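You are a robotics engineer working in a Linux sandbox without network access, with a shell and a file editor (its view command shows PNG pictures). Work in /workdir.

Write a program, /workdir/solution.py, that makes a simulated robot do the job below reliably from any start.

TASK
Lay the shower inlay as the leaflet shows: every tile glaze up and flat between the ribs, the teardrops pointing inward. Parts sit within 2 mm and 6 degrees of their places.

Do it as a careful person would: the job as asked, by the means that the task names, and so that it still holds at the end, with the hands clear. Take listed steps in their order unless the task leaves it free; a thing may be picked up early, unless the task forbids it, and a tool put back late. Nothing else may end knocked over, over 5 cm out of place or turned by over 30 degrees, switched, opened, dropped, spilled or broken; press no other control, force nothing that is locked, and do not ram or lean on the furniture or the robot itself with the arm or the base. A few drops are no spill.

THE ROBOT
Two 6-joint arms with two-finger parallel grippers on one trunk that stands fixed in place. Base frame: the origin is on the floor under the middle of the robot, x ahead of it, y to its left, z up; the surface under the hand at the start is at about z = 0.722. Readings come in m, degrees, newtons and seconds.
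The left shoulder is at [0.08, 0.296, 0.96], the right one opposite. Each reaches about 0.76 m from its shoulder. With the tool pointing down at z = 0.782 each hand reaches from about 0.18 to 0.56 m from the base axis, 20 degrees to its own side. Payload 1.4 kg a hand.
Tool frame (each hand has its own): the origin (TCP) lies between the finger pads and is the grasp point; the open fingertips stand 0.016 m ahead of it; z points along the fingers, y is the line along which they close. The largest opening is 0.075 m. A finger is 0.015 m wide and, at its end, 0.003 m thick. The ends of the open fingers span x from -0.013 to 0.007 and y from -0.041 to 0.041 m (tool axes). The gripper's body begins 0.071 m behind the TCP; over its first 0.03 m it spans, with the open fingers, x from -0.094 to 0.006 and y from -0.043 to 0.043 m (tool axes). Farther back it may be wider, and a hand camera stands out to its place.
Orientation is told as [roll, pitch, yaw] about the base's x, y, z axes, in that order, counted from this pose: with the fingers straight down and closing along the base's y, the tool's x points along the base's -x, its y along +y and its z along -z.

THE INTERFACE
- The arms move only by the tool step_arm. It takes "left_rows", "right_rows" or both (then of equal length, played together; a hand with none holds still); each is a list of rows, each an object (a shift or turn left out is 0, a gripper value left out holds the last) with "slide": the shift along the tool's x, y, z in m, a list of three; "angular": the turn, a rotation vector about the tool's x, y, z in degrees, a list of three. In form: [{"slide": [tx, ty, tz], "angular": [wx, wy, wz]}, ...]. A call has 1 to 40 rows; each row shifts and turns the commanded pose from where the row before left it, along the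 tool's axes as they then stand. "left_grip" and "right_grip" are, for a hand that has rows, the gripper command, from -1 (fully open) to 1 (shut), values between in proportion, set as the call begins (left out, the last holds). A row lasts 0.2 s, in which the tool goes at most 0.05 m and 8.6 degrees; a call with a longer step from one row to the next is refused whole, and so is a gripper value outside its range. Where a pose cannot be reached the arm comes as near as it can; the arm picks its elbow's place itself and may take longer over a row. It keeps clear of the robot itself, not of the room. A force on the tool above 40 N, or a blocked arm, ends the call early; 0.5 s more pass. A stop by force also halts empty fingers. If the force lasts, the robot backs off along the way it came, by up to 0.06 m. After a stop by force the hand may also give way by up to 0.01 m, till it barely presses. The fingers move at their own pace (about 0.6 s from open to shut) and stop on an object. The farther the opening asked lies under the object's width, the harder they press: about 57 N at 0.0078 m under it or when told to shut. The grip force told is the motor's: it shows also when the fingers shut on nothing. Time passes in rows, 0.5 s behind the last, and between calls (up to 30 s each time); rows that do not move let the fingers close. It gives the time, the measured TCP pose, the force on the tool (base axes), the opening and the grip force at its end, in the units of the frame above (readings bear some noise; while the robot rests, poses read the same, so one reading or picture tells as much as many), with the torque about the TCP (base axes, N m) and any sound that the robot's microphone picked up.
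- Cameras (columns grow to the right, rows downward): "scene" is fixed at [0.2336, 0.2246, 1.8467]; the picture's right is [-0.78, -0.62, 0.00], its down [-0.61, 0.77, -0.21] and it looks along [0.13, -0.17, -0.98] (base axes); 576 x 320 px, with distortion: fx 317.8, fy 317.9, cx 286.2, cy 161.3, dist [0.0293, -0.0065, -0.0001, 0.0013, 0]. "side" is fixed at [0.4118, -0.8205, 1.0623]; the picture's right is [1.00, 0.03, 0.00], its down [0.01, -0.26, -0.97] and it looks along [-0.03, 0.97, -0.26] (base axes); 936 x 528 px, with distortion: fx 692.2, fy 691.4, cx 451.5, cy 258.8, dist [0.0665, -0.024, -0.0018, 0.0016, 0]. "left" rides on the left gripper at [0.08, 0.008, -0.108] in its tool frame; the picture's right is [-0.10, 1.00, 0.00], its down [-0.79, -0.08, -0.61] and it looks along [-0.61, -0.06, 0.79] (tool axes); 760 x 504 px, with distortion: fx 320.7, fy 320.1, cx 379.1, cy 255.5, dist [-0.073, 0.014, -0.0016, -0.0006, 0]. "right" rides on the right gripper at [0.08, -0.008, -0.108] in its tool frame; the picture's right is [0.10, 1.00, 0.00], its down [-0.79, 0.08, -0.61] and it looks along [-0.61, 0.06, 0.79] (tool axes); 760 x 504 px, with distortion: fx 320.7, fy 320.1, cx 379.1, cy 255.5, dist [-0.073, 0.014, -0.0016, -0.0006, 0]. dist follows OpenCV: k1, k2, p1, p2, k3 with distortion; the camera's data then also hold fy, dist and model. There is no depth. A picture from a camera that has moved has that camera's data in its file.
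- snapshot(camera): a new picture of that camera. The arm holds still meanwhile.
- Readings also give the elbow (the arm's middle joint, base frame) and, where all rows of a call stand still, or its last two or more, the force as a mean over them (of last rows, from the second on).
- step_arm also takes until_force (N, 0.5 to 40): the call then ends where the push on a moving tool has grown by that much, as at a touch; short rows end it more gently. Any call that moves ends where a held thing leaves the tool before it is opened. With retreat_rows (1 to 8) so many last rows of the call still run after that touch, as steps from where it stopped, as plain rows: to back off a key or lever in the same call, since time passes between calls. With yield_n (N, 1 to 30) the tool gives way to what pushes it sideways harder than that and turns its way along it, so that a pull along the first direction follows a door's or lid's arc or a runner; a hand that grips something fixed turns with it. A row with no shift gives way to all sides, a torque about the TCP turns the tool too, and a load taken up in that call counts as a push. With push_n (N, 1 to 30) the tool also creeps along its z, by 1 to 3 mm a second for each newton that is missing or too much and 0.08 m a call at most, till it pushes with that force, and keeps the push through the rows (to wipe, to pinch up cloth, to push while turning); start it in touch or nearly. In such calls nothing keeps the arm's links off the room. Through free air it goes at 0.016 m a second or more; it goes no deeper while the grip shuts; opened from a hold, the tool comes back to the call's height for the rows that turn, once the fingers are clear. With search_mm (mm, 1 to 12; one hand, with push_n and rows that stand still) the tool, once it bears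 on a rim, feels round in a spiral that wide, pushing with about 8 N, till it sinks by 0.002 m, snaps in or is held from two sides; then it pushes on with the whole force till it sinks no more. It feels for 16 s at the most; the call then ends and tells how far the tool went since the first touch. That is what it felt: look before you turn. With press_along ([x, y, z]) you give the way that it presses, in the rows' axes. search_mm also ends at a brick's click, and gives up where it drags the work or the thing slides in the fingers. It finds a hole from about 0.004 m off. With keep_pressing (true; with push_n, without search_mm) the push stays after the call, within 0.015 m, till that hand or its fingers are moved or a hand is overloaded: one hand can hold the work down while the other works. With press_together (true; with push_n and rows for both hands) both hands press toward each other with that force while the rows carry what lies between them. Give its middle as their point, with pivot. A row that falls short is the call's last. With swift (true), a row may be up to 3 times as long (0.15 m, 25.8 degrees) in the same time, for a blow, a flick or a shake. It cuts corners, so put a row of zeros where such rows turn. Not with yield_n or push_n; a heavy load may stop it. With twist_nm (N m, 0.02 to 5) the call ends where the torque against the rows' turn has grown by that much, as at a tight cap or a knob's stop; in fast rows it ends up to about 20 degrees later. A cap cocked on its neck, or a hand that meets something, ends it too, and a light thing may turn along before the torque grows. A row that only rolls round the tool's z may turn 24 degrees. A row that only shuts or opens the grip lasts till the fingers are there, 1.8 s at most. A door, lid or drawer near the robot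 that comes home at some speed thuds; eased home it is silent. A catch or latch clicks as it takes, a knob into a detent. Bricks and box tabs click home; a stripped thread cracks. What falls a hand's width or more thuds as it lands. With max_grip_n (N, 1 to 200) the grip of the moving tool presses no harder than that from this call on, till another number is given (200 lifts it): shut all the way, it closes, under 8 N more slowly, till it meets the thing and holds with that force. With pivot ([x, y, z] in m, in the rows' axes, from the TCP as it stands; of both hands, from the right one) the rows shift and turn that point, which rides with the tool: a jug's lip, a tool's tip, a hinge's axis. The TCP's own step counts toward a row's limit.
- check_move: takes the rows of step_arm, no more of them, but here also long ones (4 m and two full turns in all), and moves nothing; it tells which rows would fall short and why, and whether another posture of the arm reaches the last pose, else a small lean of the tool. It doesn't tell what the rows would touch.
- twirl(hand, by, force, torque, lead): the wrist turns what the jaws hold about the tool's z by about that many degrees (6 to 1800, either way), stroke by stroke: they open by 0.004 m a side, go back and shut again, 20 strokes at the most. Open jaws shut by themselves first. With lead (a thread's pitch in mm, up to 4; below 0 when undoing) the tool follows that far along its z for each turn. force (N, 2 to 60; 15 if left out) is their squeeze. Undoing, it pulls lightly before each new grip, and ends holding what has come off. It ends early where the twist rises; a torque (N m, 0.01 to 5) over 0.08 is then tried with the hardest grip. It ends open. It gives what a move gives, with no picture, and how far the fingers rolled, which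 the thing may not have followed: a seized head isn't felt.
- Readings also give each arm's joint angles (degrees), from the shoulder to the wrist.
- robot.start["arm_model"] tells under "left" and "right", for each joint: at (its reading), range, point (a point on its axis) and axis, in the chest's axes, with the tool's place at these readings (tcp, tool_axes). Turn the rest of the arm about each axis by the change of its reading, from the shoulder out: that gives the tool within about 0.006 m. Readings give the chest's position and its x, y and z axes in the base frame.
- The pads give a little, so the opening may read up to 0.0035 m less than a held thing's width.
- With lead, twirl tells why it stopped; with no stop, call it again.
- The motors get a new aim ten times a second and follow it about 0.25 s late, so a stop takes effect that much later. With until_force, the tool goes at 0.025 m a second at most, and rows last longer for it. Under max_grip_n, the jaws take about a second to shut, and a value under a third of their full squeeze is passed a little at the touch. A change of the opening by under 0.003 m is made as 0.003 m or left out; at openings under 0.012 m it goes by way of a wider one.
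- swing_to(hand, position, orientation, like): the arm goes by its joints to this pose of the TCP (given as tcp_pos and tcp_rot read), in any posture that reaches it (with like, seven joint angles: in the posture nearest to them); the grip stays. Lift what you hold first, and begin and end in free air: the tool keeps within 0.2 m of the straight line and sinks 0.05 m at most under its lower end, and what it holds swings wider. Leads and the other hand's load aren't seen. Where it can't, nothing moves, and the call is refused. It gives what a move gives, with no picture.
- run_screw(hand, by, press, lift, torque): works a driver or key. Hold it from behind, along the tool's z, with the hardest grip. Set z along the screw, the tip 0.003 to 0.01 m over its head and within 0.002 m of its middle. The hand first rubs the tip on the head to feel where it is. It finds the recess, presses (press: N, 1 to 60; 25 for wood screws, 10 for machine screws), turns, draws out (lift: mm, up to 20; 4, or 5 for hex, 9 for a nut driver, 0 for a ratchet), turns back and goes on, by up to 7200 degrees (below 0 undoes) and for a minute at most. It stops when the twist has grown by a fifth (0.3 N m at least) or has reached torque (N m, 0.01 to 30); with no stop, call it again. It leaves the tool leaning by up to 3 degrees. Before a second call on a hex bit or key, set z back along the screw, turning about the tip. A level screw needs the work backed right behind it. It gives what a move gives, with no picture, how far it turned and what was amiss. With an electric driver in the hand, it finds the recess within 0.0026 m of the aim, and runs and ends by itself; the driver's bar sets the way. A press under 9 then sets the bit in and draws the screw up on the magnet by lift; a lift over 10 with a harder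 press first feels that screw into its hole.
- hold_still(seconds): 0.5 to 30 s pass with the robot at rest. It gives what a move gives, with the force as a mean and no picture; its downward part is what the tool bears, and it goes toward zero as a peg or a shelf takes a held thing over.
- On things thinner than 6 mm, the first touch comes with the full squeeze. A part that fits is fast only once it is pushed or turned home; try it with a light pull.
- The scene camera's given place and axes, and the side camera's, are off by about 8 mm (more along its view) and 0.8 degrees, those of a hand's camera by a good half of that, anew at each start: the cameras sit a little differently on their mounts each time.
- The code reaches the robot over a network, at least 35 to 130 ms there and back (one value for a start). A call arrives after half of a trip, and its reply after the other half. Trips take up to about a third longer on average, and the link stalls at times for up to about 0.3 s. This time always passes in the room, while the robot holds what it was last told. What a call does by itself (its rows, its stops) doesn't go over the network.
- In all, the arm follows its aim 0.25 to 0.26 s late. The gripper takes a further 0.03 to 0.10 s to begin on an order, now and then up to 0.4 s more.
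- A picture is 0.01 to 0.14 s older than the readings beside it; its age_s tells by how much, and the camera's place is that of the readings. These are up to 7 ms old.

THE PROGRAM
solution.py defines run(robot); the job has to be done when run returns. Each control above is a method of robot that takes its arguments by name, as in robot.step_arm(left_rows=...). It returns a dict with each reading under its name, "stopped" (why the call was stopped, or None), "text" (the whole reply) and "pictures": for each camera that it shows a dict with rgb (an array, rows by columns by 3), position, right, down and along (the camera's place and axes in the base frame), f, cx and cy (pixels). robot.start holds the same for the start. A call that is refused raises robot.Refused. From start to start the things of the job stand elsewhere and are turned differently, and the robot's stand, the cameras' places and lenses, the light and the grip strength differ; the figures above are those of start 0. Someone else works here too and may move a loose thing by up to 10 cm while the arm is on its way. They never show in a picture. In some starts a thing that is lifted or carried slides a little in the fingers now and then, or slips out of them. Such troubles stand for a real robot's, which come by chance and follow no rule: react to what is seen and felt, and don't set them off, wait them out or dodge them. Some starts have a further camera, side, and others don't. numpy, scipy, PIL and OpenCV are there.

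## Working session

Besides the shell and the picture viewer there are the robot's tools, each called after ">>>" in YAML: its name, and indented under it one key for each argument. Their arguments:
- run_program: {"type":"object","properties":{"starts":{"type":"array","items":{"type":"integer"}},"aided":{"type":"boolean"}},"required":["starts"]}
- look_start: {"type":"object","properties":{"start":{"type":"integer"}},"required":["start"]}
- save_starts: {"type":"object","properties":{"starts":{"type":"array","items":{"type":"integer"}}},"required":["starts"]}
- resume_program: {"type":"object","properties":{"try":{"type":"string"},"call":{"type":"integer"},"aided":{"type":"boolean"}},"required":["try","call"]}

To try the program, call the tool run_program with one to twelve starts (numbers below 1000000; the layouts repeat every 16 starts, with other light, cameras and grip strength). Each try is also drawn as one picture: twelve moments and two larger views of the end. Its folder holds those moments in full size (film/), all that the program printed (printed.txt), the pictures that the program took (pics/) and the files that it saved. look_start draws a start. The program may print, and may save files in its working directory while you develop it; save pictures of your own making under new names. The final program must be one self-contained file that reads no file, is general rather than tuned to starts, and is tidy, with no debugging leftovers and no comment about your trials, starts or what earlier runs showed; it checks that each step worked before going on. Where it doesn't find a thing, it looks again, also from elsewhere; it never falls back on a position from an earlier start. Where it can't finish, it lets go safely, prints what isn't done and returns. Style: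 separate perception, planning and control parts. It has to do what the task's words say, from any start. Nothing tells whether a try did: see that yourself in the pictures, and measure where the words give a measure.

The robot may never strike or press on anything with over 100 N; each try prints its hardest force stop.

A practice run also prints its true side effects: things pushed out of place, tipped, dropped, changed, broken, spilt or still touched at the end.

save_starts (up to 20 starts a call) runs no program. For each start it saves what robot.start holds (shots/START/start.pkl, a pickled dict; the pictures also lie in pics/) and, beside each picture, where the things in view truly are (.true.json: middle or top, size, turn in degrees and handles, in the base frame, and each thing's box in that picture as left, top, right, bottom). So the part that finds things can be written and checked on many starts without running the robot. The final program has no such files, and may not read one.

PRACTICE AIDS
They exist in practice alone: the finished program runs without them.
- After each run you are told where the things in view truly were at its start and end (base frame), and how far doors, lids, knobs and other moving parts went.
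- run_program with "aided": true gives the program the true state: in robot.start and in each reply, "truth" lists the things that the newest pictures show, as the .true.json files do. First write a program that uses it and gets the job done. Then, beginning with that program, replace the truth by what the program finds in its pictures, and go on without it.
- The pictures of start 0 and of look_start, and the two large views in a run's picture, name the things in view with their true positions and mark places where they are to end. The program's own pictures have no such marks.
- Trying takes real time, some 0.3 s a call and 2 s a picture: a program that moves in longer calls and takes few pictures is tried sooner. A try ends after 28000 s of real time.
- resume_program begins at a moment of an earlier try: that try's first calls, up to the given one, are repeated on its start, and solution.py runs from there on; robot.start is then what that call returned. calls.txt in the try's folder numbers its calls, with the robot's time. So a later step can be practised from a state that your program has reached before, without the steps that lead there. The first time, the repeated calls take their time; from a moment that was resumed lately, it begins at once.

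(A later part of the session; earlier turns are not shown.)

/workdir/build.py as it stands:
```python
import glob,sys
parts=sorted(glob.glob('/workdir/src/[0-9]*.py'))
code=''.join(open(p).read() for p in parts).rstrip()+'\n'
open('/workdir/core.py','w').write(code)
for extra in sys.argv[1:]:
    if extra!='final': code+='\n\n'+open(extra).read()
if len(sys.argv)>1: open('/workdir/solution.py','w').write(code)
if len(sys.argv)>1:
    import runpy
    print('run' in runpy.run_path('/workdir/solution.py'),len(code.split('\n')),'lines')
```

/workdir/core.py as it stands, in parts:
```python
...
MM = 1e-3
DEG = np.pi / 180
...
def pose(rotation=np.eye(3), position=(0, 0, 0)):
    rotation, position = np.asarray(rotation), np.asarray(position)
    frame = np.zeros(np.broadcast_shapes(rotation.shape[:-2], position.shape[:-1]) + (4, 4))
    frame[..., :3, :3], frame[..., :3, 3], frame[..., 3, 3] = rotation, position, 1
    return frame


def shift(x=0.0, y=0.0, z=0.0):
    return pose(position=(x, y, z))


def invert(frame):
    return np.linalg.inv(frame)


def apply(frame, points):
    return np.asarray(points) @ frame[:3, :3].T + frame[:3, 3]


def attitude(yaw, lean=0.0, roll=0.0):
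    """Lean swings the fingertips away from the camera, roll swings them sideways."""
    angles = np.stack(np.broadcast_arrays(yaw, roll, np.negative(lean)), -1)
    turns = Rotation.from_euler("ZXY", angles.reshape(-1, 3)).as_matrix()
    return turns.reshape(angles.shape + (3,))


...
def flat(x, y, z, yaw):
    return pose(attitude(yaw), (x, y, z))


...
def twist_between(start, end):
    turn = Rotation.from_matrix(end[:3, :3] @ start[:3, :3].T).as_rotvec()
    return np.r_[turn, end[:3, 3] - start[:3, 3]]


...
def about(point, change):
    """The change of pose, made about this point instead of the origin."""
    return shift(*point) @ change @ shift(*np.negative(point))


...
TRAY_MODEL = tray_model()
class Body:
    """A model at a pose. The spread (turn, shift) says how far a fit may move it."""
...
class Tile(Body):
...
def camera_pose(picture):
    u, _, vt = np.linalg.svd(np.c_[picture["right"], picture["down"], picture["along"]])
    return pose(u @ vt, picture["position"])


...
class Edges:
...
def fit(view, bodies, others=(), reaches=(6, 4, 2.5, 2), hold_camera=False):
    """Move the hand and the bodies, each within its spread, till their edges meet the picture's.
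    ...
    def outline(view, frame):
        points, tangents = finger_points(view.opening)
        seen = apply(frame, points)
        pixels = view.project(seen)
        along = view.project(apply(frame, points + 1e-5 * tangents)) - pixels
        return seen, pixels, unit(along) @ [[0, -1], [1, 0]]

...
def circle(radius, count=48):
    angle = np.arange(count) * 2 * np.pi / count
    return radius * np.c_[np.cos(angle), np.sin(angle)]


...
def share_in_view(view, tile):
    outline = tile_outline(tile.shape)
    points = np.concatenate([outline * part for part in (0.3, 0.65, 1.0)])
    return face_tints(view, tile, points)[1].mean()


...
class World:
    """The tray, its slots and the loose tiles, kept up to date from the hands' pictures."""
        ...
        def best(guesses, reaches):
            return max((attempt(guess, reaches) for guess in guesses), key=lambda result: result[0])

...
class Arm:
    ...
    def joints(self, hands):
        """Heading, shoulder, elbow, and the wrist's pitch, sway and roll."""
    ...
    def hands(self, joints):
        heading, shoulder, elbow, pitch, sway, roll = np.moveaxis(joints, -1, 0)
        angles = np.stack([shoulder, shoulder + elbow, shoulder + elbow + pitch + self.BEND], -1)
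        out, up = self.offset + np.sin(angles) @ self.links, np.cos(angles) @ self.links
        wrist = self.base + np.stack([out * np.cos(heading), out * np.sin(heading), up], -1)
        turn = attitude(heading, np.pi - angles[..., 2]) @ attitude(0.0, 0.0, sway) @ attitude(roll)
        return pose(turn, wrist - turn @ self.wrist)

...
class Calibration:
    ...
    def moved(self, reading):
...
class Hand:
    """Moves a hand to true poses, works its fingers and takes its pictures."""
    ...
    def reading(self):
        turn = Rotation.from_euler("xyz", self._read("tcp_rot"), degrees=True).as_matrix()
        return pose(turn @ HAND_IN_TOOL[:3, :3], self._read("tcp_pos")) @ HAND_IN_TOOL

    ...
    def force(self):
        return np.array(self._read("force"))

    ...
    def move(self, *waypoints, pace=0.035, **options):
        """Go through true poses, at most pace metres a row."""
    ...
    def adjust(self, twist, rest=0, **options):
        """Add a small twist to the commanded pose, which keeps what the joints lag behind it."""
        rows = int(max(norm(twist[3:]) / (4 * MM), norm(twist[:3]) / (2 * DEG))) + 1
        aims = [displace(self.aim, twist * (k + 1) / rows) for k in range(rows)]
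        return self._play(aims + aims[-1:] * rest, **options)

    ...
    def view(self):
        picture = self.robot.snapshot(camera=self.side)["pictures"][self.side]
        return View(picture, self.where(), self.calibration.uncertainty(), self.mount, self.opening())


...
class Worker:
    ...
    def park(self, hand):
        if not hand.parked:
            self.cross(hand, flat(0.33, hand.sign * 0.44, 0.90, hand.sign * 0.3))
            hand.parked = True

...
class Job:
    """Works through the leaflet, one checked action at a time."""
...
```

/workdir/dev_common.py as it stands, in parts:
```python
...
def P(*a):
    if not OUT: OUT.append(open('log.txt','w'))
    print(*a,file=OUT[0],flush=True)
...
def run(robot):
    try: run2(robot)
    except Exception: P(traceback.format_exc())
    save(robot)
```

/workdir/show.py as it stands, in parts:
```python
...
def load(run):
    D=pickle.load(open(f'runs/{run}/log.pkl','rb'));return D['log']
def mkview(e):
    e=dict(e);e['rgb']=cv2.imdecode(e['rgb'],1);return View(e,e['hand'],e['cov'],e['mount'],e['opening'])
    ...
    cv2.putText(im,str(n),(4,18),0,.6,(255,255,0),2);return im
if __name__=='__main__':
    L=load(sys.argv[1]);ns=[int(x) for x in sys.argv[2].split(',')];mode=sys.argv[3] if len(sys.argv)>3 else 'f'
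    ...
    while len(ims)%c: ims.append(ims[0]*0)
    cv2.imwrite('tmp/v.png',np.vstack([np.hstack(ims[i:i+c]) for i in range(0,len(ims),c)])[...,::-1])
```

View /workdir/tmp/v1.png

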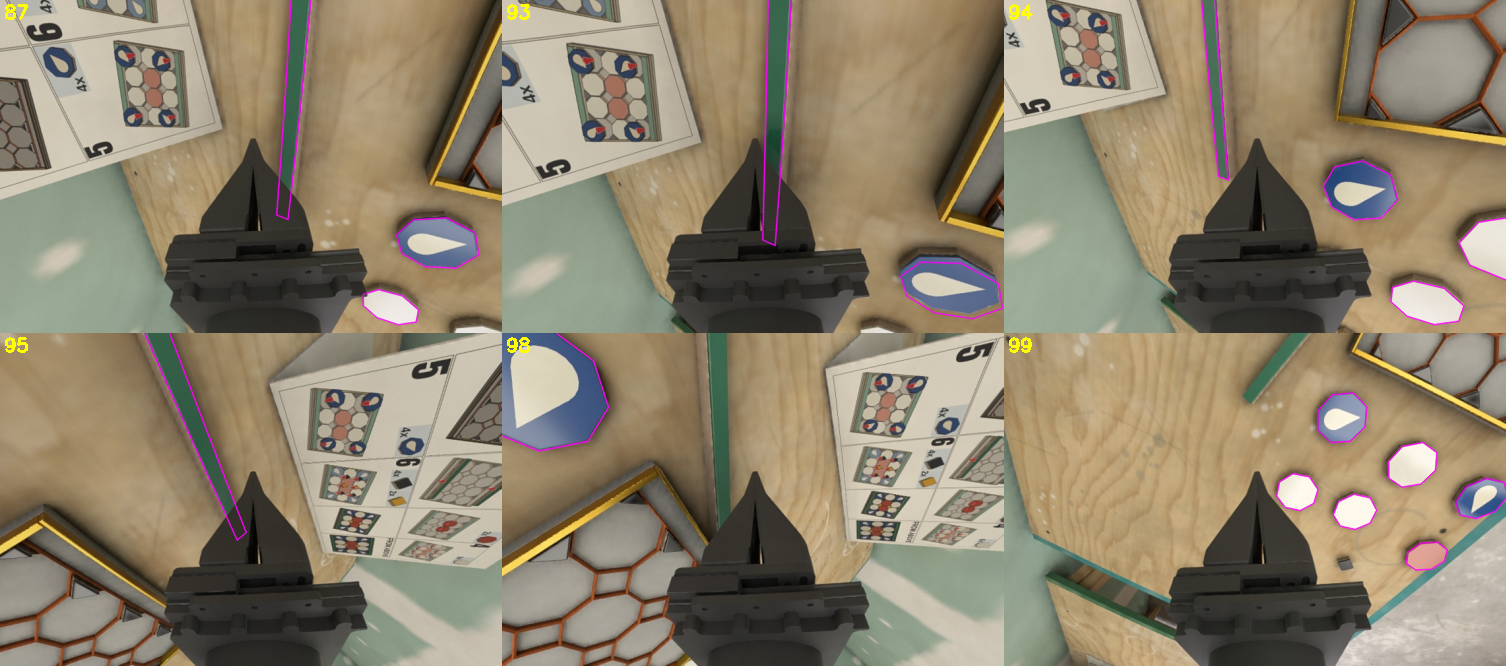

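```bash
cd /workdir; cat > y1.py <<'E'
from show import *
import sys
def dbg(run,n,crop=None,k=1):
    e=load(run)[n];v=mkview(e);v.hand=e['start']
    tiles=[Tile(kk,T,World.LOOSE) for kk,T in e['loose0'] if share_in_view(v,Tile(kk,T))>.2]
    marks=[Body(TRAY_MODEL,e['tray'])]
    r=fit(v,marks+tiles,reaches=(7,5,3,2))
    print(run,n,[(getattr(b,'kind','tray'),round(b.score,2),b.seen) for b in marks+tiles],twist_between(e['start'],v.hand)*U)
    im=v.rgb.copy()
    if r:
        for p,m,c in zip(r[1],r[2],r[3]): cv2.circle(im,tuple(np.round(p).astype(int)),1,(0,255,0) if c>.5 and abs(m)<1 else (255,0,0) if c>.5 else (255,255,0),-1)
    cv2.putText(im,str(n),(4,18),0,.6,(255,255,0),2)
    return cv2.resize(im,None,fx=.66,fy=.66,interpolation=cv2.INTER_AREA)
if __name__=='__main__':
    ims=[dbg('012_start6',17),dbg('012_start6',49)]+[dbg('012_start13',n) for n in (13,33,40,58)]
    cv2.imwrite('tmp/v.png',np.vstack([np.hstack(ims[:3]),np.hstack(ims[3:])])[...,::-1])
E
python y1.py
```

```text
012_start6 17 [('tray', np.float64(0.19), np.int64(679)), ('white', np.float64(0.25), np.int64(60)), ('green', np.float64(0.01), np.int64(56)), ('blue', np.float64(0.16), np.int64(114)), ('green', np.float64(0.7), np.int64(159))] [ 0.1  -0.25  0.18  2.98 -0.05  1.29]
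012_start6 49 [('tray', np.float64(0.05), np.int64(483)), ('white', np.float64(1.0), np.int64(21)), ('blue', np.float64(0.15), np.int64(89)), ('white', np.float64(0.04), np.int64(48)), ('red', np.float64(0.11), np.int64(64)), ('black', np.float64(0.19), np.int64(56)), ('green', np.float64(0.03), np.int64(138)), ('black', np.float64(0.12), np.int64(56))] [-0.01  0.02  0.07  0.39  0.44 -0.1 ]
012_start13 13 [('tray', np.float64(0.0), np.int64(0)), ('green', np.float64(0.54), np.int64(28)), ('green', np.float64(0.38), np.int64(212))] [-0.18 -0.18 -0.    1.46 -0.97  0.16]
012_start13 33 [('tray', np.float64(0.0), np.int64(0)), ('green', np.float64(0.0), np.int64(102))] [ 0.   -0.    0.    0.02  0.    0.02]
012_start13 40 [('tray', np.float64(0.0), np.int64(0)), ('green', np.float64(0.0), np.int64(138))] [ 0. -0. -0.  0.  0.  0.]
012_start13 58 [('tray', np.float64(0.47), np.int64(357)), ('green', np.float64(0.93), np.int64(184))] [-0.09 -0.14 -0.14  2.06 -2.16  0.45]
```

View /workdir/tmp/v.png

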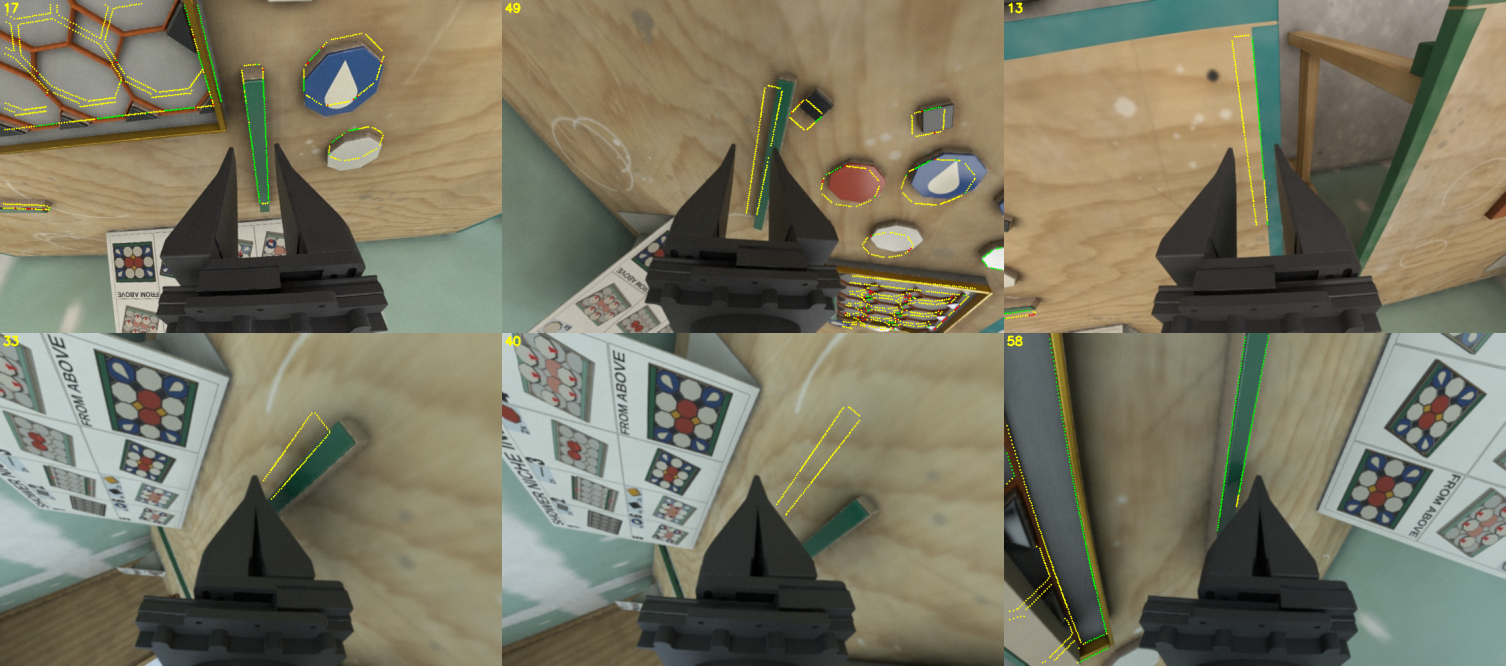

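```bash
cd /workdir; ls runs/012_start6/pics | head -8; ls runs/012_start6/pics | wc -l; cat runs/012_start6/pics/$(ls runs/012_start6/pics | grep json | tail -1); cat > y2.py <<'E'
from show import *
import glob,json,sys
from PIL import Image
def readings(run):
    L=load(run);S=pickle.load(open('shots/%d/start.pkl'%(int(run.split('start')[1])%16),'rb'))
    fs=sorted(glob.glob(f'runs/{run}/pics/*_left.png')+glob.glob(f'runs/{run}/pics/*_right.png'))
    key={}
    for f in fs: key[np.asarray(Image.open(f).convert('RGB'))[::40,::40].tobytes()]=f
    class R: start=S
    H={s:Hand(R,s) for s in ('left','right')}
    out=[]
    for e in L:
        f=key.get(cv2.imdecode(e['rgb'],1)[::40,::40].tobytes())
        if f is None: out.append(None);continue
        j=json.load(open(f[:-4]+'.json'));j=j.get('camera',j)
        out.append(camera_pose(j)@invert(H[e['side']].nominal_mount))
    return L,H,out
if __name__=='__main__':
    L,H,R=readings(sys.argv[1])
    for n in map(int,sys.argv[2].split(',')):
        e,r=L[n],R[n]
        if r is not None: print(n,e['side'][0],'forecast',twist_between(r,e['start'])*U,'fit',twist_between(r,e['hand'])*U,'J',(H[e['side']].arm.joints(r)/DEG).round(0))
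E
python y2.py 012_start6 10,11,12,14,15,16,17,18,19,20,21,22,23,24,25,26,44,45,46,47,48,49,50,51,52,53,54
```

```text
000_left.json
000_left.png
000_right.json
000_right.png
000_scene.json
000_scene.png
000_side.json
000_side.png
204
{"position": [0.4664, 0.072, 0.9369], "right": [-0.6022, -0.6677, -0.4376], "down": [-0.7774, 0.3659, 0.5115], "along": [-0.1814, 0.6483, -0.7394], "f": 320.7, "cx": 379.1, "cy": 255.5, "fy": 320.1, "dist": [-0.073, 0.014, -0.0016, -0.0006, 0], "model": "radial", "age_s": 0.04}10 l forecast [ 0.24 -4.19 -0.31  8.71 27.27  5.12] fit [ 0.14 -4.07 -0.31  9.07 26.13  4.87] J [33. 54. 35. 73. -9. 80.]
11 l forecast [-2.04 -3.44 -0.8   3.52 14.02  1.94] fit [-2.05 -3.57 -0.51  3.23 15.74  2.88] J [-3. 66. 31. 53.  3.  3.]
12 l forecast [-2.06 -3.85 -0.67  4.73 14.63  4.15] fit [-2.09 -3.64 -0.54  3.48 15.18  3.26] J [-3. 69. 34. 48.  3.  2.]
14 l forecast [-2.08 -3.72 -0.73  3.84 13.25  4.12] fit [-2.05 -3.71 -0.8   3.79 12.75  4.17] J [-3. 69. 35. 47.  3.  2.]
15 l forecast [-2.08 -3.82 -0.69  5.23 14.67  4.21] fit [-2.08 -3.69 -0.54  4.81 15.78  3.59] J [-3. 53. 59. 39.  3.  2.]
16 l forecast [-2.35 -3.04 -0.76 -0.1  13.51  4.65] fit [-2.29 -2.66 -0.82 -4.59 13.41  1.22] J [ -10.   62.   25.   61.    7. -102.]
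17 l forecast [-2.   -3.54 -0.68  3.21 14.35  3.11] fit [-2.   -3.54 -0.68  3.21 14.35  3.11] J [-3. 70. 25. 56.  2.  1.]
18 l forecast [-2.42 -3.31 -0.75 -0.3  13.24  2.82] fit [-2.42 -3.31 -0.75 -0.3  13.24  2.82] J [-10.  54.  40.  56.  12. -90.]
19 l forecast [-0.79 -3.98 -0.17  5.35 22.73  6.02] fit [-0.67 -4.12 -0.18  6.65 22.2   6.52] J [18. 49. 45. 65. -7. 95.]
20 l forecast [-1.55 -3.68  0.01  3.71 18.99  5.15] fit [-1.42 -3.68 -0.19  4.15 18.41  4.8 ] J [ 3. 57. 30. 74. -9. 85.]
21 l forecast [-2.01 -3.57 -0.71  3.85 14.14  3.02] fit [-2.01 -3.57 -0.71  3.85 14.14  3.02] J [-3. 68. 27. 55.  2.  2.]
22 l forecast [-2.44 -3.4  -0.7   0.12 13.28  0.73] fit [-2.44 -3.4  -0.7   0.12 13.28  0.73] J [-12.  61.  27.  64.  15. -81.]
23 l forecast [-2.1  -3.61 -0.47  2.19 14.99  0.26] fit [-2.08 -3.74 -0.41  3.2  14.28  0.41] J [ -3.  52.  39.  69.  12. -87.]
24 l forecast [-2.   -3.48 -0.62  3.7  14.08  1.28] fit [-2.07 -3.54 -0.46 -1.06 15.6   1.28] J [-3. 73. 16. 65.  2.  2.]
25 l forecast [-2.08 -3.72 -0.47  0.25 15.01  1.14] fit [-2.07 -3.54 -0.37 -3.4  15.92  1.09] J [-3. 78. 14. 63.  2.  2.]
26 l forecast [-2.04 -3.66 -0.52 -1.76 15.59  1.63] fit [-2.07 -3.74 -0.52 -1.23 14.54  2.91] J [-3. 78. 17. 59.  2.  2.]
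44 l forecast [-3.09 -2.55 -0.09 -2.1  11.07  0.34] fit [-3.04 -2.41 -0.24 -2.58 11.63 -0.55] J [-29.  55.  48.  58.   6. -63.]
45 r forecast [  0.64   5.53  -1.22  -8.03   1.87 -21.32] fit [  0.65   5.36  -1.17  -7.4    2.19 -19.99] J [  8.  71.  31.  19.   3. -84.]
46 r forecast [  0.73   5.37  -1.19  -7.13   1.87 -19.96] fit [  0.67   5.37  -1.16  -7.18   1.81 -19.36] J [  8.  75.  33.  13.   3. -84.]
47 r forecast [  0.67   5.36  -1.19  -7.31   2.19 -19.41] fit [  0.65   5.39  -1.19  -7.27   2.14 -19.23] J [  8.  76.  32.  13.   3. -84.]
48 r forecast [  1.02   5.26  -1.2   -5.65   6.07 -18.06] fit [  1.13   5.07  -1.11  -5.13   7.68 -16.4 ] J [  3.  52.  73.  -3.   6. -81.]
49 r forecast [  0.7    5.28  -1.78 -12.48   4.03 -11.5 ] fit [ 1.38  3.23 -1.98 -3.49  7.47 -1.8 ] J [12. 69. 27. 51. -5. 60.]
50 r forecast [ 1.09  3.85 -1.94 -4.97  6.17 -4.72] fit [ 0.58  4.92 -1.47 -9.05  5.9  -8.3 ] J [12. 71. 32. 46. -5. 60.]
51 r forecast [ 0.78  4.6  -1.47 -7.66  6.82 -8.27] fit [  0.57   5.14  -1.5   -9.84   4.65 -10.99] J [12. 66. 33. 45. -1. 60.]
52 r forecast [ 0.67  4.81 -1.52 -7.81  4.58 -9.42] fit [  0.6    5.16  -1.6   -8.98   3.63 -10.46] J [12. 68. 35. 40. -1. 59.]
53 r forecast [  0.71   5.    -1.56  -8.43   3.85 -10.04] fit [  0.66   5.2   -1.57  -9.36   4.55 -11.03] J [12. 69. 36. 38. -0. 60.]
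54 r forecast [ -2.61   4.29  -2.48   2.73  -2.75 -13.42] fit [ -2.62   4.53  -2.41   1.69  -3.61 -13.8 ] J [ 47.  53.  39.  63. -14.  70.]
```

```bash
cd /workdir; cat > y3.py <<'E'
from y2 import *
L,H,R=readings('012_start6')
for n in (11,17,21,24,49,50,51):
    e=L[n];best=[]
    for dx in (-12,-6,0,6,12):
      for dz in (-8,0,8):
        v=mkview(e);v.hand=shift(dx*MM,0,dz*MM)@e['start'];v.covariance=np.diag(np.r_[[2*DEG]*3,[8*MM]*3]**2)
        tiles=[Tile(kk,T,World.LOOSE) for kk,T in e['loose0'] if share_in_view(v,Tile(kk,T))>.2]
        marks=[Body(TRAY_MODEL,e['tray'])]
        fit(v,marks+tiles,reaches=(9,7,5,3,2,2))
        best.append((sum(b.score*b.seen for b in marks+tiles)/sum(b.seen for b in marks+tiles),twist_between(R[n],v.hand)*U))
    s,t=max(best,key=lambda b:b[0]);print(n,round(s,2),t)
E
python y3.py; grep -n -B3 -A1 -E "#(17|21|49) " runs/012_start6/log.txt | cut -c1-150; grep -l '"age_s"' runs/012_start6/pics/*.json | head -0; python - <<'E'
import glob,json
print([json.load(open(f)).get('age_s') for f in sorted(glob.glob('/workdir/runs/012_start6/pics/*.json'))][4:70])
E
```

```text
11 0.98 [-2.04 -3.6  -0.49  3.18 15.75  2.93]
17 0.95 [-2.05 -2.42 -0.82 -4.55 13.16 -2.59]
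21 0.96 [ -1.89  -1.17  -0.66 -11.49  14.54  -8.92]
24 0.97 [-2.04 -3.65 -0.43 -1.23 15.61  1.4 ]
49 0.85 [ 1.21  2.66 -2.1  -4.25  4.28  2.05]
50 0.91 [  0.57   5.12  -2.13 -12.95   3.51  -8.39]
51 0.85 [  0.65   5.22  -1.89 -12.13   2.98 -11.46]
43-  #15 l sure11 d[ 0.    0.14  0.15 -0.42  1.11 -0.62] z49.2 loose 19
44-  #16 l sure11 d[ 0.07  0.38 -0.07 -4.49 -0.1  -3.43] z143.0 loose 20
45-PLAN take green left 5.19 [681.57 294.51 722.  ] [-1.21 -0.    0.  ] grasp [-0. 20.  0.] [-76.7   0.    9.5] 27.2 green tile at (94, 0) mm in the t
46:  #17 l sure00 d[-0.  0. -0.  0. -0. -0.] z53.2 loose 17
47-TROUBLE the tile is not where it was
--
49-  #19 l sure11 d[ 0.12 -0.14 -0.01  1.31 -0.53  0.5 ] z154.2 loose 19
50-  #20 l sure11 d[ 0.13 -0.01 -0.2   0.44 -0.58 -0.34] z154.6 loose 20
51-PLAN take green left 5.64 [681.56 294.09 722.  ] [-1.31 -0.    0.  ] grasp [-0. 20.  0.] [-76.7   0.    9.5] 27.2 green tile at (94, 0) mm in the t
52:  #21 l sure00 d[-0.  0.  0.  0.  0. -0.] z54.9 loose 17
53-TROUBLE the tile is not where it was
--
104-    adjust [ 0.02 -0.01  0.    2.53  1.49 12.94] lag [ 0.26 -0.91 -1.05] F [ 1.3  0.7 -0.6]
105-  #48 r sure10 d[ 0.12 -0.19  0.08  0.51  1.61  1.67] z54.1 loose 19
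106-PLAN take green right 3.00 [ 657.23 -157.96  722.  ] [68.39 -0.    0.  ] grasp [ -0.   5. -15.] [-79.3  -0.5   7.5] 27.2 green tile at (-94, 0) mm
107:  #49 r sure11 d[ 0.63 -2.06 -0.24  8.99  3.44  9.7 ] z62.5 loose 19
108-  #50 r sure11 d[-0.47  1.08  0.49 -4.08 -0.27 -3.58] z16.3
[0.025, 0.043, 0.029, 0.024, 0.027, 0.038, 0.034, 0.033, 0.035, 0.03, 0.038, 0.032, 0.015, 0.045, 0.038, 0.028, 0.039, 0.014, 0.029, 0.033, 0.015, 0.041, 0.014, 0.039, 0.028, 0.03, 0.019, 0.034, 0.02, 0.04, 0.028, 0.027, 0.04, 0.031, 0.026, 0.03, 0.044, 0.042, 0.014, 0.016, 0.032, 0.021, 0.026, 0.038, 0.02, 0.012, 0.031, 0.03, 0.025, 0.04, 0.02, 0.025, 0.034, 0.038, 0.029, 0.032, 0.016, 0.014, 0.013, 0.025, 0.017, 0.035, 0.016, 0.021, 0.043, 0.017]
```

```bash
cd /workdir; cat > y3.py <<'E'
from y2 import *
run=sys.argv[1]
L,H,R=readings(run)
for n in map(int,sys.argv[2].split(',')):
    e=L[n];best=[]
    if R[n] is None: continue
    J=H[e['side']].arm.joints(R[n]);A=attitude(J[0]);wr=apply(e['start'],[0,0,.25])
    for dp in (0,-1.2,1.2,-2.4,2.4):
        v=mkview(e);v.hand=about(wr,pose(Rotation.from_rotvec(A[:,1]*dp*DEG).as_matrix()))@e['start'];v.covariance=np.diag(np.r_[[2*DEG]*3,[8*MM]*3]**2)
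        tiles=[Tile(kk,T,World.LOOSE) for kk,T in e['loose0'] if share_in_view(v,Tile(kk,T))>.2]
        marks=[Body(TRAY_MODEL,e['tray'])]
        fit(v,marks+tiles,reaches=(9,7,5,3,2,2))
        t=twist_between(R[n],v.hand)
        best.append((sum(b.score*b.seen for b in marks+tiles)/sum(b.seen for b in marks+tiles),np.r_[t[:3]@A,t[3:]@A]*U))
        if best[-1][0]>.85: break
    s,t=max(best,key=lambda b:b[0]);print(n,e['side'][0],round(s,2),t.round(1),'J',(J/DEG).round(0))
E
python y3.py 012_start6 0,1,6,7,8,9,10,11,12,15,16,17,18,19,20,21,22,23,24,25,26,27,28,44; sed -n 55,78p runs/012_start6/calls.txt | tr '\n' ';'
```

```text
0 l 0.94 [-1.3 -3.6 -0.1 -8.1  8.2 -1.8] J [-29.  60.  37.  73.   1. -71.]
1 l 0.97 [-1.5 -3.7 -0.5 -4.  10.4  0.2] J [-19.  60.  35.  65.   4.  19.]
6 r 0.91 [ 1.1  4.7 -3.   0.3  9.4 -0.5] J [ 23.  40.  60.  68.   6. -48.]
7 l 0.91 [-1.7 -3.6 -0.8 -6.8 11.8  5.1] J [-22.  59.  34.  48.  11. -75.]
8 r 0.96 [  2.2   5.1  -2.4  -5.9   2.4 -16.2] J [ 27.  58.  30.  62. -10.  96.]
9 l 0.94 [-1.5 -4.3  0.3  5.2 20.6 -1.7] J [ -4.   8. 106.  64.  -5.  43.]
10 l 1.0 [-1.2 -2.5 -0.3 24.2 13.9  3.1] J [33. 54. 35. 73. -9. 80.]
11 l 0.98 [-1.9 -3.7 -0.5  2.4 15.9  2.9] J [-3. 66. 31. 53.  3.  3.]
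12 l 0.96 [-1.9 -3.7 -0.5  2.7 15.4  3.2] J [-3. 69. 34. 48.  3.  2.]
15 l 0.96 [-1.9 -3.8 -0.5  4.  16.   3.6] J [-3. 53. 59. 39.  3.  2.]
16 l 0.94 [-1.9 -3.1 -0.8 -7.2 12.5  1. ] J [ -10.   62.   25.   61.    7. -102.]
17 l 0.95 [-1.9 -2.5 -0.8 -5.2 12.9 -2.6] J [-3. 70. 25. 56.  2.  1.]
18 l 0.93 [ -1.7   0.5  -0.6 -21.2  13.9 -19.9] J [-10.  54.  40.  56.  12. -90.]
19 l 0.98 [-1.  -3.1 -0.6 14.9 15.1  4.8] J [18. 49. 45. 65. -7. 95.]
20 l 0.88 [-1.4 -3.5 -0.2  5.4 17.5  4.6] J [ 3. 57. 30. 74. -9. 85.]
21 l 0.25 [-3.1  0.5 -1.1 -2.7 17.6  1.1] J [-3. 68. 27. 55.  2.  2.]
22 l 0.12 [-0.6  1.5 -1.3 -7.4  9.8 -2.6] J [-12.  61.  27.  64.  15. -81.]
23 l 0.96 [-1.7 -3.4 -0.7  4.4 13.7 -0.1] J [ -3.  52.  39.  69.  12. -87.]
24 l 0.97 [-1.9 -3.7 -0.4 -2.  15.5  1.4] J [-3. 73. 16. 65.  2.  2.]
25 l 0.92 [-1.8 -3.7 -0.3 -4.3 15.8  1.2] J [-3. 78. 14. 63.  2.  2.]
26 l 0.92 [-1.9 -3.8 -0.5 -2.  14.5  3. ] J [-3. 78. 17. 59.  2.  2.]
27 l 0.92 [-1.9 -3.8 -0.6 -2.7 13.6  1.9] J [-3. 79. 16. 60.  2.  1.]
28 l 0.92 [-1.9 -3.8 -0.7 -2.7 12.8  2.1] J [-3. 79. 17. 60.  2.  1.]
44 l 0.86 [-1.5 -3.6 -0.2 -7.9  8.9 -0.6] J [-29.  55.  48.  58.   6. -63.]
55 141.1 s step_arm;56 143.0 s step_arm;57 144.9 s step_arm;58 145.0 s snapshot;59 151.0 s step_arm;60 151.1 s snapshot;61 158.8 s step_arm;62 164.4 s step_arm;63 164.6 s snapshot;64 170.0 s step_arm;65 170.1 s snapshot;66 179.2 s step_arm;67 181.0 s step_arm;68 181.1 s snapshot;69 183.9 s step_arm;70 184.0 s snapshot;71 191.8 s step_arm;72 196.6 s step_arm;73 196.8 s snapshot;74 202.0 s step_arm;75 202.1 s snapshot;76 204.6 s step_arm;77 204.7 s snapshot;78 212.7 s step_arm;
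```

```bash
cd /workdir; cat > solution.py <<'E'
import pickle,cv2,numpy as np
def run(robot):
    out=[]
    def note(tag,r):
        print(tag,r['t'],r['left_tcp_pos'],r['left_tcp_rot'],r['left_joint angles'],r['left_force'])
    note('start',robot.start)
    for k in range(7):
        if k in (3,5): note('hold',robot.hold_still(seconds=1.0))
        r=robot.snapshot(camera='left');note('snap',r);out.append(r['pictures']['left'])
    pickle.dump(out,open('snaps.pkl','wb'))
E
```

```text
(no output)
```

>>> resume_program:
  try: "012_start6"
  call: 66

```text
start 6: the program crashed; ended at 179 s after 1 calls; force stops 0; side effects: none; picture: runs/013_start6/film.png
truly, at the start (base frame, m): teardrop tile middle [0.413, -0.135, 0.727], turned 167.0 degrees; white octagon tile middle [0.621, -0.064, 0.727], turned -86.0 degrees; white octagon tile middle [0.501, 0.435, 0.727], turned -98.0 degrees; teardrop tile middle [0.397, 0.332, 0.727], turned -53.0 degrees; white octagon tile middle [0.395, -0.043, 0.727], turned -100.0 degrees; red octagon tile middle [0.569, -0.155, 0.727], turned -100.0 degrees; red octagon tile middle [0.396, 0.417, 0.727], turned -79.0 degrees; white octagon tile middle [0.518, -0.062, 0.727], turned -106.0 degrees; teardrop tile middle [0.581, 0.345, 0.727], turned -172.0 degrees; white octagon tile middle [0.498, 0.307, 0.727], turned -94.0 degrees; white octagon tile middle [0.669, 0.38, 0.727], turned -80.0 degrees; teardrop tile middle [0.491, -0.165, 0.727], turned -96.0 degrees; black dot tile middle [0.512, -0.226, 0.727], turned -79.0 degrees; yellow dot tile middle [0.416, 0.481, 0.727], turned -89.0 degrees; black dot tile middle [0.371, -0.232, 0.727], turned -120.0 degrees; black dot tile middle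 [0.585, 0.531, 0.727], turned -81.0 degrees
truly, at the end (base frame, m): teardrop tile middle [0.413, -0.135, 0.727], turned 167.0 degrees; white octagon tile middle [0.621, -0.064, 0.727], turned -86.0 degrees; white octagon tile middle [0.501, 0.435, 0.727], turned -98.0 degrees; teardrop tile middle [0.397, 0.332, 0.727], turned -53.0 degrees; white octagon tile middle [0.395, -0.043, 0.727], turned -100.0 degrees; red octagon tile middle [0.569, -0.155, 0.727], turned -100.0 degrees; red octagon tile middle [0.396, 0.417, 0.727], turned -79.0 degrees; white octagon tile middle [0.518, -0.062, 0.727], turned -106.0 degrees; teardrop tile middle [0.581, 0.345, 0.727], turned -172.0 degrees; white octagon tile middle [0.498, 0.307, 0.727], turned -94.0 degrees; white octagon tile middle [0.669, 0.38, 0.727], turned -80.0 degrees; teardrop tile middle [0.491, -0.165, 0.727], turned -96.0 degrees; black dot tile middle [0.512, -0.226, 0.727], turned -79.0 degrees; yellow dot tile middle [0.416, 0.481, 0.727], turned -89.0 degrees; black dot tile middle [0.371, -0.232, 0.727], turned -120.0 degrees; black dot tile middle [0.585, 0.531, 0.727], turned -81.0 degrees
start 179.2 [0.5653, 0.3959, 0.8905] [-6.7, 8.3, 105.0] [-18.4, 54.2, 0.0, 48.0, 71.5, 81.3, 87.6] [-5.2, -2.1, -1.0]
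Traceback (most recent call last):
  File "solution.py", line 9, in run
    r=robot.snapshot(camera='left');note('snap',r);out.append(r['pictures']['left'])
                                    ~~~~^^^^^^^^^^
  File "solution.py", line 5, in note
    print(tag,r['t'],r['left_tcp_pos'],r['left_tcp_rot'],r['left_joint angles'],r['left_force'])
              ~^^^^^
KeyError: 't'
```

```bash
cd /workdir; cat > solution.py <<'E'
import pickle,cv2,numpy as np
def run(robot):
    out=[]
    def note(tag,r):
        print(tag,r['t'],r['left_tcp_pos'],r['left_tcp_rot'],r['left_joint angles'],r['left_force'])
    note('start',robot.start)
    for k in range(7):
        if k in (3,5): note('hold',robot.hold_still(seconds=1.0))
        r=robot.snapshot(camera='left');p=r['pictures']['left'];print(k,p['position'],p['along'],p.get('age_s'));out.append(p)
    print(r.keys(),r['text'][:300])
    pickle.dump(out,open('snaps.pkl','wb'))
E
```

```text
(no output)
```

>>> resume_program:
  try: "012_start6"
  call: 67

```text
start 6: the program ran to its end; ended at 185 s after 9 calls; force stops 0; side effects: none; picture: runs/014_start6/film.png
truly, at the start (base frame, m): teardrop tile middle [0.413, -0.135, 0.727], turned 167.0 degrees; white octagon tile middle [0.621, -0.064, 0.727], turned -86.0 degrees; white octagon tile middle [0.501, 0.435, 0.727], turned -98.0 degrees; teardrop tile middle [0.397, 0.332, 0.727], turned -53.0 degrees; white octagon tile middle [0.395, -0.043, 0.727], turned -100.0 degrees; red octagon tile middle [0.569, -0.155, 0.727], turned -100.0 degrees; red octagon tile middle [0.396, 0.417, 0.727], turned -79.0 degrees; white octagon tile middle [0.518, -0.062, 0.727], turned -106.0 degrees; teardrop tile middle [0.581, 0.345, 0.727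], turned -172.0 degrees; white octagon tile middle [0.498, 0.307, 0.727], turned -94.0 degrees; white octagon tile middle [0.669, 0.38, 0.727], turned -80.0 degrees; teardrop tile middle [0.491, -0.165, 0.727], turned -96.0 degrees; black dot tile middle [0.512, -0.226, 0.727], turned -79.0 degrees; yellow dot tile middle [0.416, 0.481, 0.727], turned -89.0 degrees; black dot tile middle [0.371, -0.232, 0.727], turned -120.0 degrees; black dot tile middle [0.585, 0.531, 0.727], turned -81.0 degrees
truly, at the end (base frame, m): teardrop tile middle [0.413, -0.135, 0.727], turned 167.0 degrees; white octagon tile middle [0.621, -0.064, 0.727], turned -86.0 degrees; white octagon tile middle [0.501, 0.435, 0.727], turned -98.0 degrees; teardrop tile middle [0.397, 0.332, 0.727], turned -53.0 degrees; white octagon tile middle [0.395, -0.043, 0.727], turned -100.0 degrees; red octagon tile middle [0.569, -0.155, 0.727], turned -100.0 degrees; red octagon tile middle [0.396, 0.417, 0.727], turned -79.0 degrees; white octagon tile middle [0.518, -0.062, 0.727], turned -106.0 degrees; teardrop tile middle [0.581, 0.345, 0.727], turned -172.0 degrees; white octagon tile middle [0.498, 0.307, 0.727], turned -94.0 degrees; white octagon tile middle [0.669, 0.38, 0.727], turned -80.0 degrees; teardrop tile middle [0.491, -0.165, 0.727], turned -96.0 degrees; black dot tile middle [0.512, -0.226, 0.727], turned -79.0 degrees; yellow dot tile middle [0.416, 0.481, 0.727], turned -89.0 degrees; black dot tile middle [0.371, -0.232, 0.727], turned -120.0 degrees; black dot tile middle [0.585, 0.531, 0.727], turned -81.0 degrees
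start 181.0 [0.5589, 0.3972, 0.8843] [-6.5, 7.7, 112.4] [-18.3, 49.2, 0.0, 58.4, 65.4, 82.8, 95.0] [-3.8, -1.4, -1.4]
0 [0.5652 0.3293 1.0004] [-0.0532  0.5173 -0.8542] 0.03
1 [0.5652 0.3293 1.0006] [-0.0528  0.5174 -0.8541] 0.013
2 [0.5652 0.3293 1.0006] [-0.0528  0.5174 -0.8541] 0.042
hold 183.0 [0.559, 0.3974, 0.8848] [-6.6, 7.7, 112.4] [-18.3, 49.2, 0.0, 58.3, 65.4, 82.8, 95.0] [-1.4, 0.7, -0.2]
3 [0.5652 0.3293 1.0007] [-0.0526  0.5175 -0.8541] 0.042
4 [0.5652 0.3293 1.0007] [-0.0526  0.5175 -0.8541] 0.015
hold 184.9 [0.559, 0.3974, 0.8849] [-6.6, 7.7, 112.4] [-18.3, 49.2, 0.0, 58.3, 65.4, 82.8, 95.0] [-0.2, -0.9, 0.4]
5 [0.5652 0.3293 1.0007] [-0.0524  0.5176 -0.8541] 0.025
6 [0.5652 0.3293 1.0007] [-0.0524  0.5176 -0.8541] 0.035
dict_keys(['stopped', 'text', 'taken', 'pictures']) taken
```

>>> resume_program:
  try: "012_start6"
  call: 64

```text
start 6: the program ran to its end; ended at 174 s after 9 calls; force stops 0; side effects: none; picture: runs/015_start6/film.png
truly, at the start (base frame, m): teardrop tile middle [0.413, -0.135, 0.727], turned 167.0 degrees; white octagon tile middle [0.621, -0.064, 0.727], turned -86.0 degrees; white octagon tile middle [0.501, 0.435, 0.727], turned -98.0 degrees; teardrop tile middle [0.397, 0.332, 0.727], turned -53.0 degrees; white octagon tile middle [0.395, -0.043, 0.727], turned -100.0 degrees; red octagon tile middle [0.569, -0.155, 0.727], turned -100.0 degrees; red octagon tile middle [0.396, 0.417, 0.727], turned -79.0 degrees; white octagon tile middle [0.518, -0.062, 0.727], turned -106.0 degrees; teardrop tile middle [0.581, 0.345, 0.727], turned -172.0 degrees; white octagon tile middle [0.498, 0.307, 0.727], turned -94.0 degrees; white octagon tile middle [0.669, 0.38, 0.727], turned -80.0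 degrees; teardrop tile middle [0.491, -0.165, 0.727], turned -96.0 degrees; black dot tile middle [0.512, -0.226, 0.727], turned -79.0 degrees; yellow dot tile middle [0.416, 0.481, 0.727], turned -89.0 degrees; black dot tile middle [0.371, -0.232, 0.727], turned -120.0 degrees; black dot tile middle [0.585, 0.531, 0.727], turned -81.0 degrees
truly, at the end (base frame, m): teardrop tile middle [0.413, -0.135, 0.727], turned 167.0 degrees; white octagon tile middle [0.621, -0.064, 0.727], turned -86.0 degrees; white octagon tile middle [0.501, 0.435, 0.727], turned -98.0 degrees; teardrop tile middle [0.397, 0.332, 0.727], turned -53.0 degrees; white octagon tile middle [0.395, -0.043, 0.727], turned -100.0 degrees; red octagon tile middle [0.569, -0.155, 0.727], turned -100.0 degrees; red octagon tile middle [0.396, 0.417, 0.727], turned -79.0 degrees; white octagon tile middle [0.518, -0.062, 0.727], turned -106.0 degrees; teardrop tile middle [0.581, 0.345, 0.727], turned -172.0 degrees; white octagon tile middle [0.498, 0.307, 0.727], turned -94.0 degrees; white octagon tile middle [0.669, 0.38, 0.727], turned -80.0 degrees; teardrop tile middle [0.491, -0.165, 0.727], turned -96.0 degrees; black dot tile middle [0.512, -0.226, 0.727], turned -79.0 degrees; yellow dot tile middle [0.416, 0.481, 0.727], turned -89.0 degrees; black dot tile middle [0.371, -0.232, 0.727], turned -120.0 degrees; black dot tile middle [0.585, 0.531, 0.727], turned -81.0 degrees
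start 170.0 [0.6148, 0.2819, 0.8791] [17.0, 11.2, -96.1] [9.9, 53.8, 0.0, 54.1, 55.5, 101.8, -89.7] [-5.5, 0.5, -1.0]
0 [0.5967 0.3415 0.9977] [ 0.1249 -0.4639 -0.8771] 0.018
1 [0.5967 0.3415 0.9978] [ 0.1248 -0.4639 -0.8771] 0.015
2 [0.5966 0.3415 0.9977] [ 0.1242 -0.4638 -0.8772] 0.021
hold 172.0 [0.6148, 0.2818, 0.8801] [17.1, 11.2, -96.1] [9.9, 53.8, 0.0, 53.9, 55.6, 101.8, -89.7] [-4.7, 0.7, -1.0]
3 [0.5971 0.3415 0.999 ] [ 0.1274 -0.4642 -0.8766] 0.031
4 [0.5971 0.3415 0.999 ] [ 0.1274 -0.4642 -0.8765] 0.027
hold 173.9 [0.6149, 0.2818, 0.8801] [17.1, 11.2, -96.1] [9.9, 53.8, 0.0, 53.8, 55.6, 101.8, -89.7] [-3.6, 1.5, -0.9]
5 [0.5972 0.3415 0.999 ] [ 0.1276 -0.4642 -0.8765] 0.037
6 [0.5972 0.3415 0.999 ] [ 0.1276 -0.4642 -0.8765] 0.023
dict_keys(['stopped', 'text', 'taken', 'pictures']) taken
```

```bash
cd /workdir; cat > y4.py <<'E'
from y2 import *
L,H,R=readings('012_start6');e=L[18]
S=pickle.load(open('runs/015_start6/snaps.pkl','rb'))
ref=cv2.cvtColor(cv2.imdecode(e['rgb'],1),cv2.COLOR_RGB2GRAY).astype(np.float32)
for p in S:
    g=cv2.cvtColor(np.asarray(p['rgb']),cv2.COLOR_RGB2GRAY).astype(np.float32)
    print(cv2.phaseCorrelate(ref[:200],g[:200]))
v=mkview(e);im=v.rgb.copy()
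for kind,T in e['loose0']:
    if share_in_view(v,Tile(kind,T))>.1: outline(im,v,kind,T,(255,0,255))
cv2.imwrite('tmp/v.png',np.hstack([im,np.asarray(S[-1]['rgb'])])[...,::-1])
E
python y4.py
```

```text
((0.006494587583915745, -0.007417537982007616), 0.9965080314874649)
((-14.506225750087197, 0.24366468362495652), 0.3639475004871686)
((-13.769583274513309, 0.7322813465666513), 0.26813584953546526)
((0.3755525268558131, -50.44817007169931), 0.02833168625831604)
((-44.105517870876724, 0.23195651544254758), 0.025941102753082913)
((-0.33291917535882476, -1.9579127106021303), 0.04652226169904073)
((-44.50648395478299, 0.18592684395959225), 0.02589658627907435)
```

View /workdir/tmp/v.png

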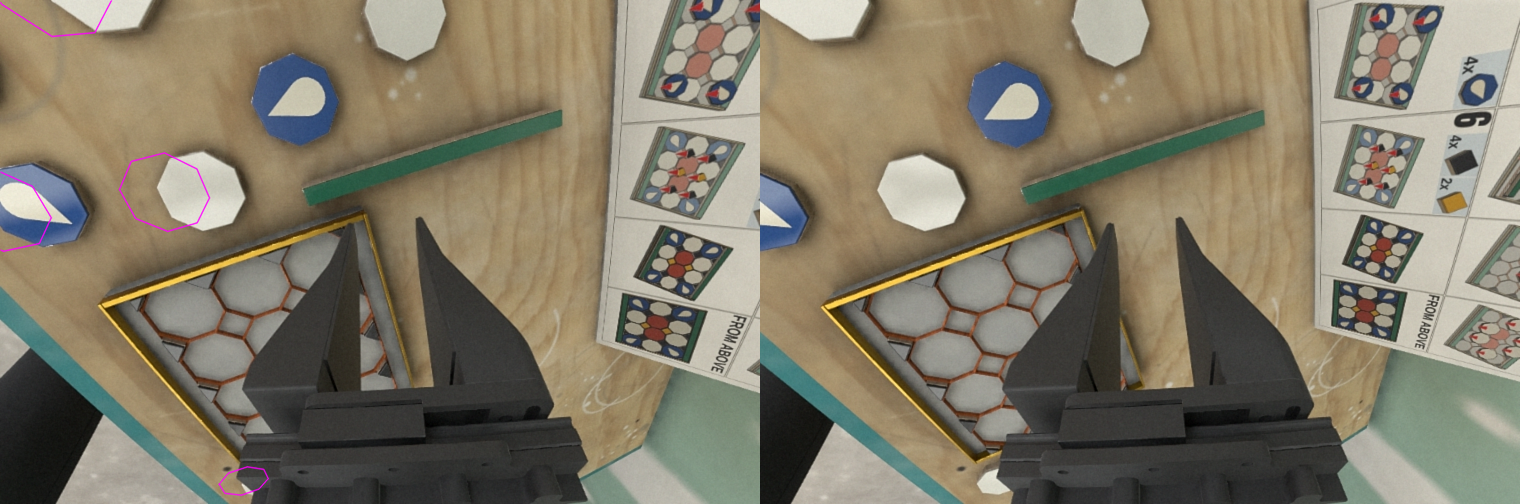

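```bash
cd /workdir; cat > dev_d.py <<'E'
def flow(a,b):
    g=[cv2.cvtColor(x,cv2.COLOR_RGB2GRAY) for x in (a,b)]
    m=np.zeros(g[0].shape,np.uint8);m[10:200,100:660]=1
    p=cv2.goodFeaturesToTrack(g[0],80,.01,8,mask=m)
    q,st,_=cv2.calcOpticalFlowPyrLK(g[0],g[1],p,None,winSize=(25,25),maxLevel=4)
    return np.median((q-p)[st[:,0]==1,0],0)
def series(h,tag):
    r0=h.reading();F=h.force();ims=[h.view().rgb]
    for w in (0,.5,1.0):
        if w: h.reply=h.robot.hold_still(seconds=w)
        ims.append(h.view().rgb)
    h.calibration.moved(h.reading())
    P(tag,'J',(h.arm.joints(r0)/DEG).round(0),'px',[flow(ims[-1],x).round(1).tolist() for x in ims[:-1]],'read',(twist_between(r0,h.reading())*U).round(1),'F',F)
def run2(robot):
    J=Job(robot);K=J.worker;h=J.hands[0]
    K.park(J.hands[1])
    for x,y,z,yaw,lean,roll in [(.61,.28,.86,-96,10,17),(.45,.1,.80,-60,-5,0),(.62,.29,.80,0,20,0),(.35,.3,.80,60,-10,0),(.57,.1,.80,-90,0,5)]:
        h.move(flat(x,y,z,0)@pose(attitude(yaw*DEG,lean*DEG,roll*DEG)));series(h,'move')
        for tw in ([0,0,0,0,0,-10],[0,0,.3,1.5,0,0]):
            h.adjust(np.array(tw)/U,rest=1);series(h,'adj ')
E
python build.py dev_common.py dev_d.py
```

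```text
True 2042 lines
```

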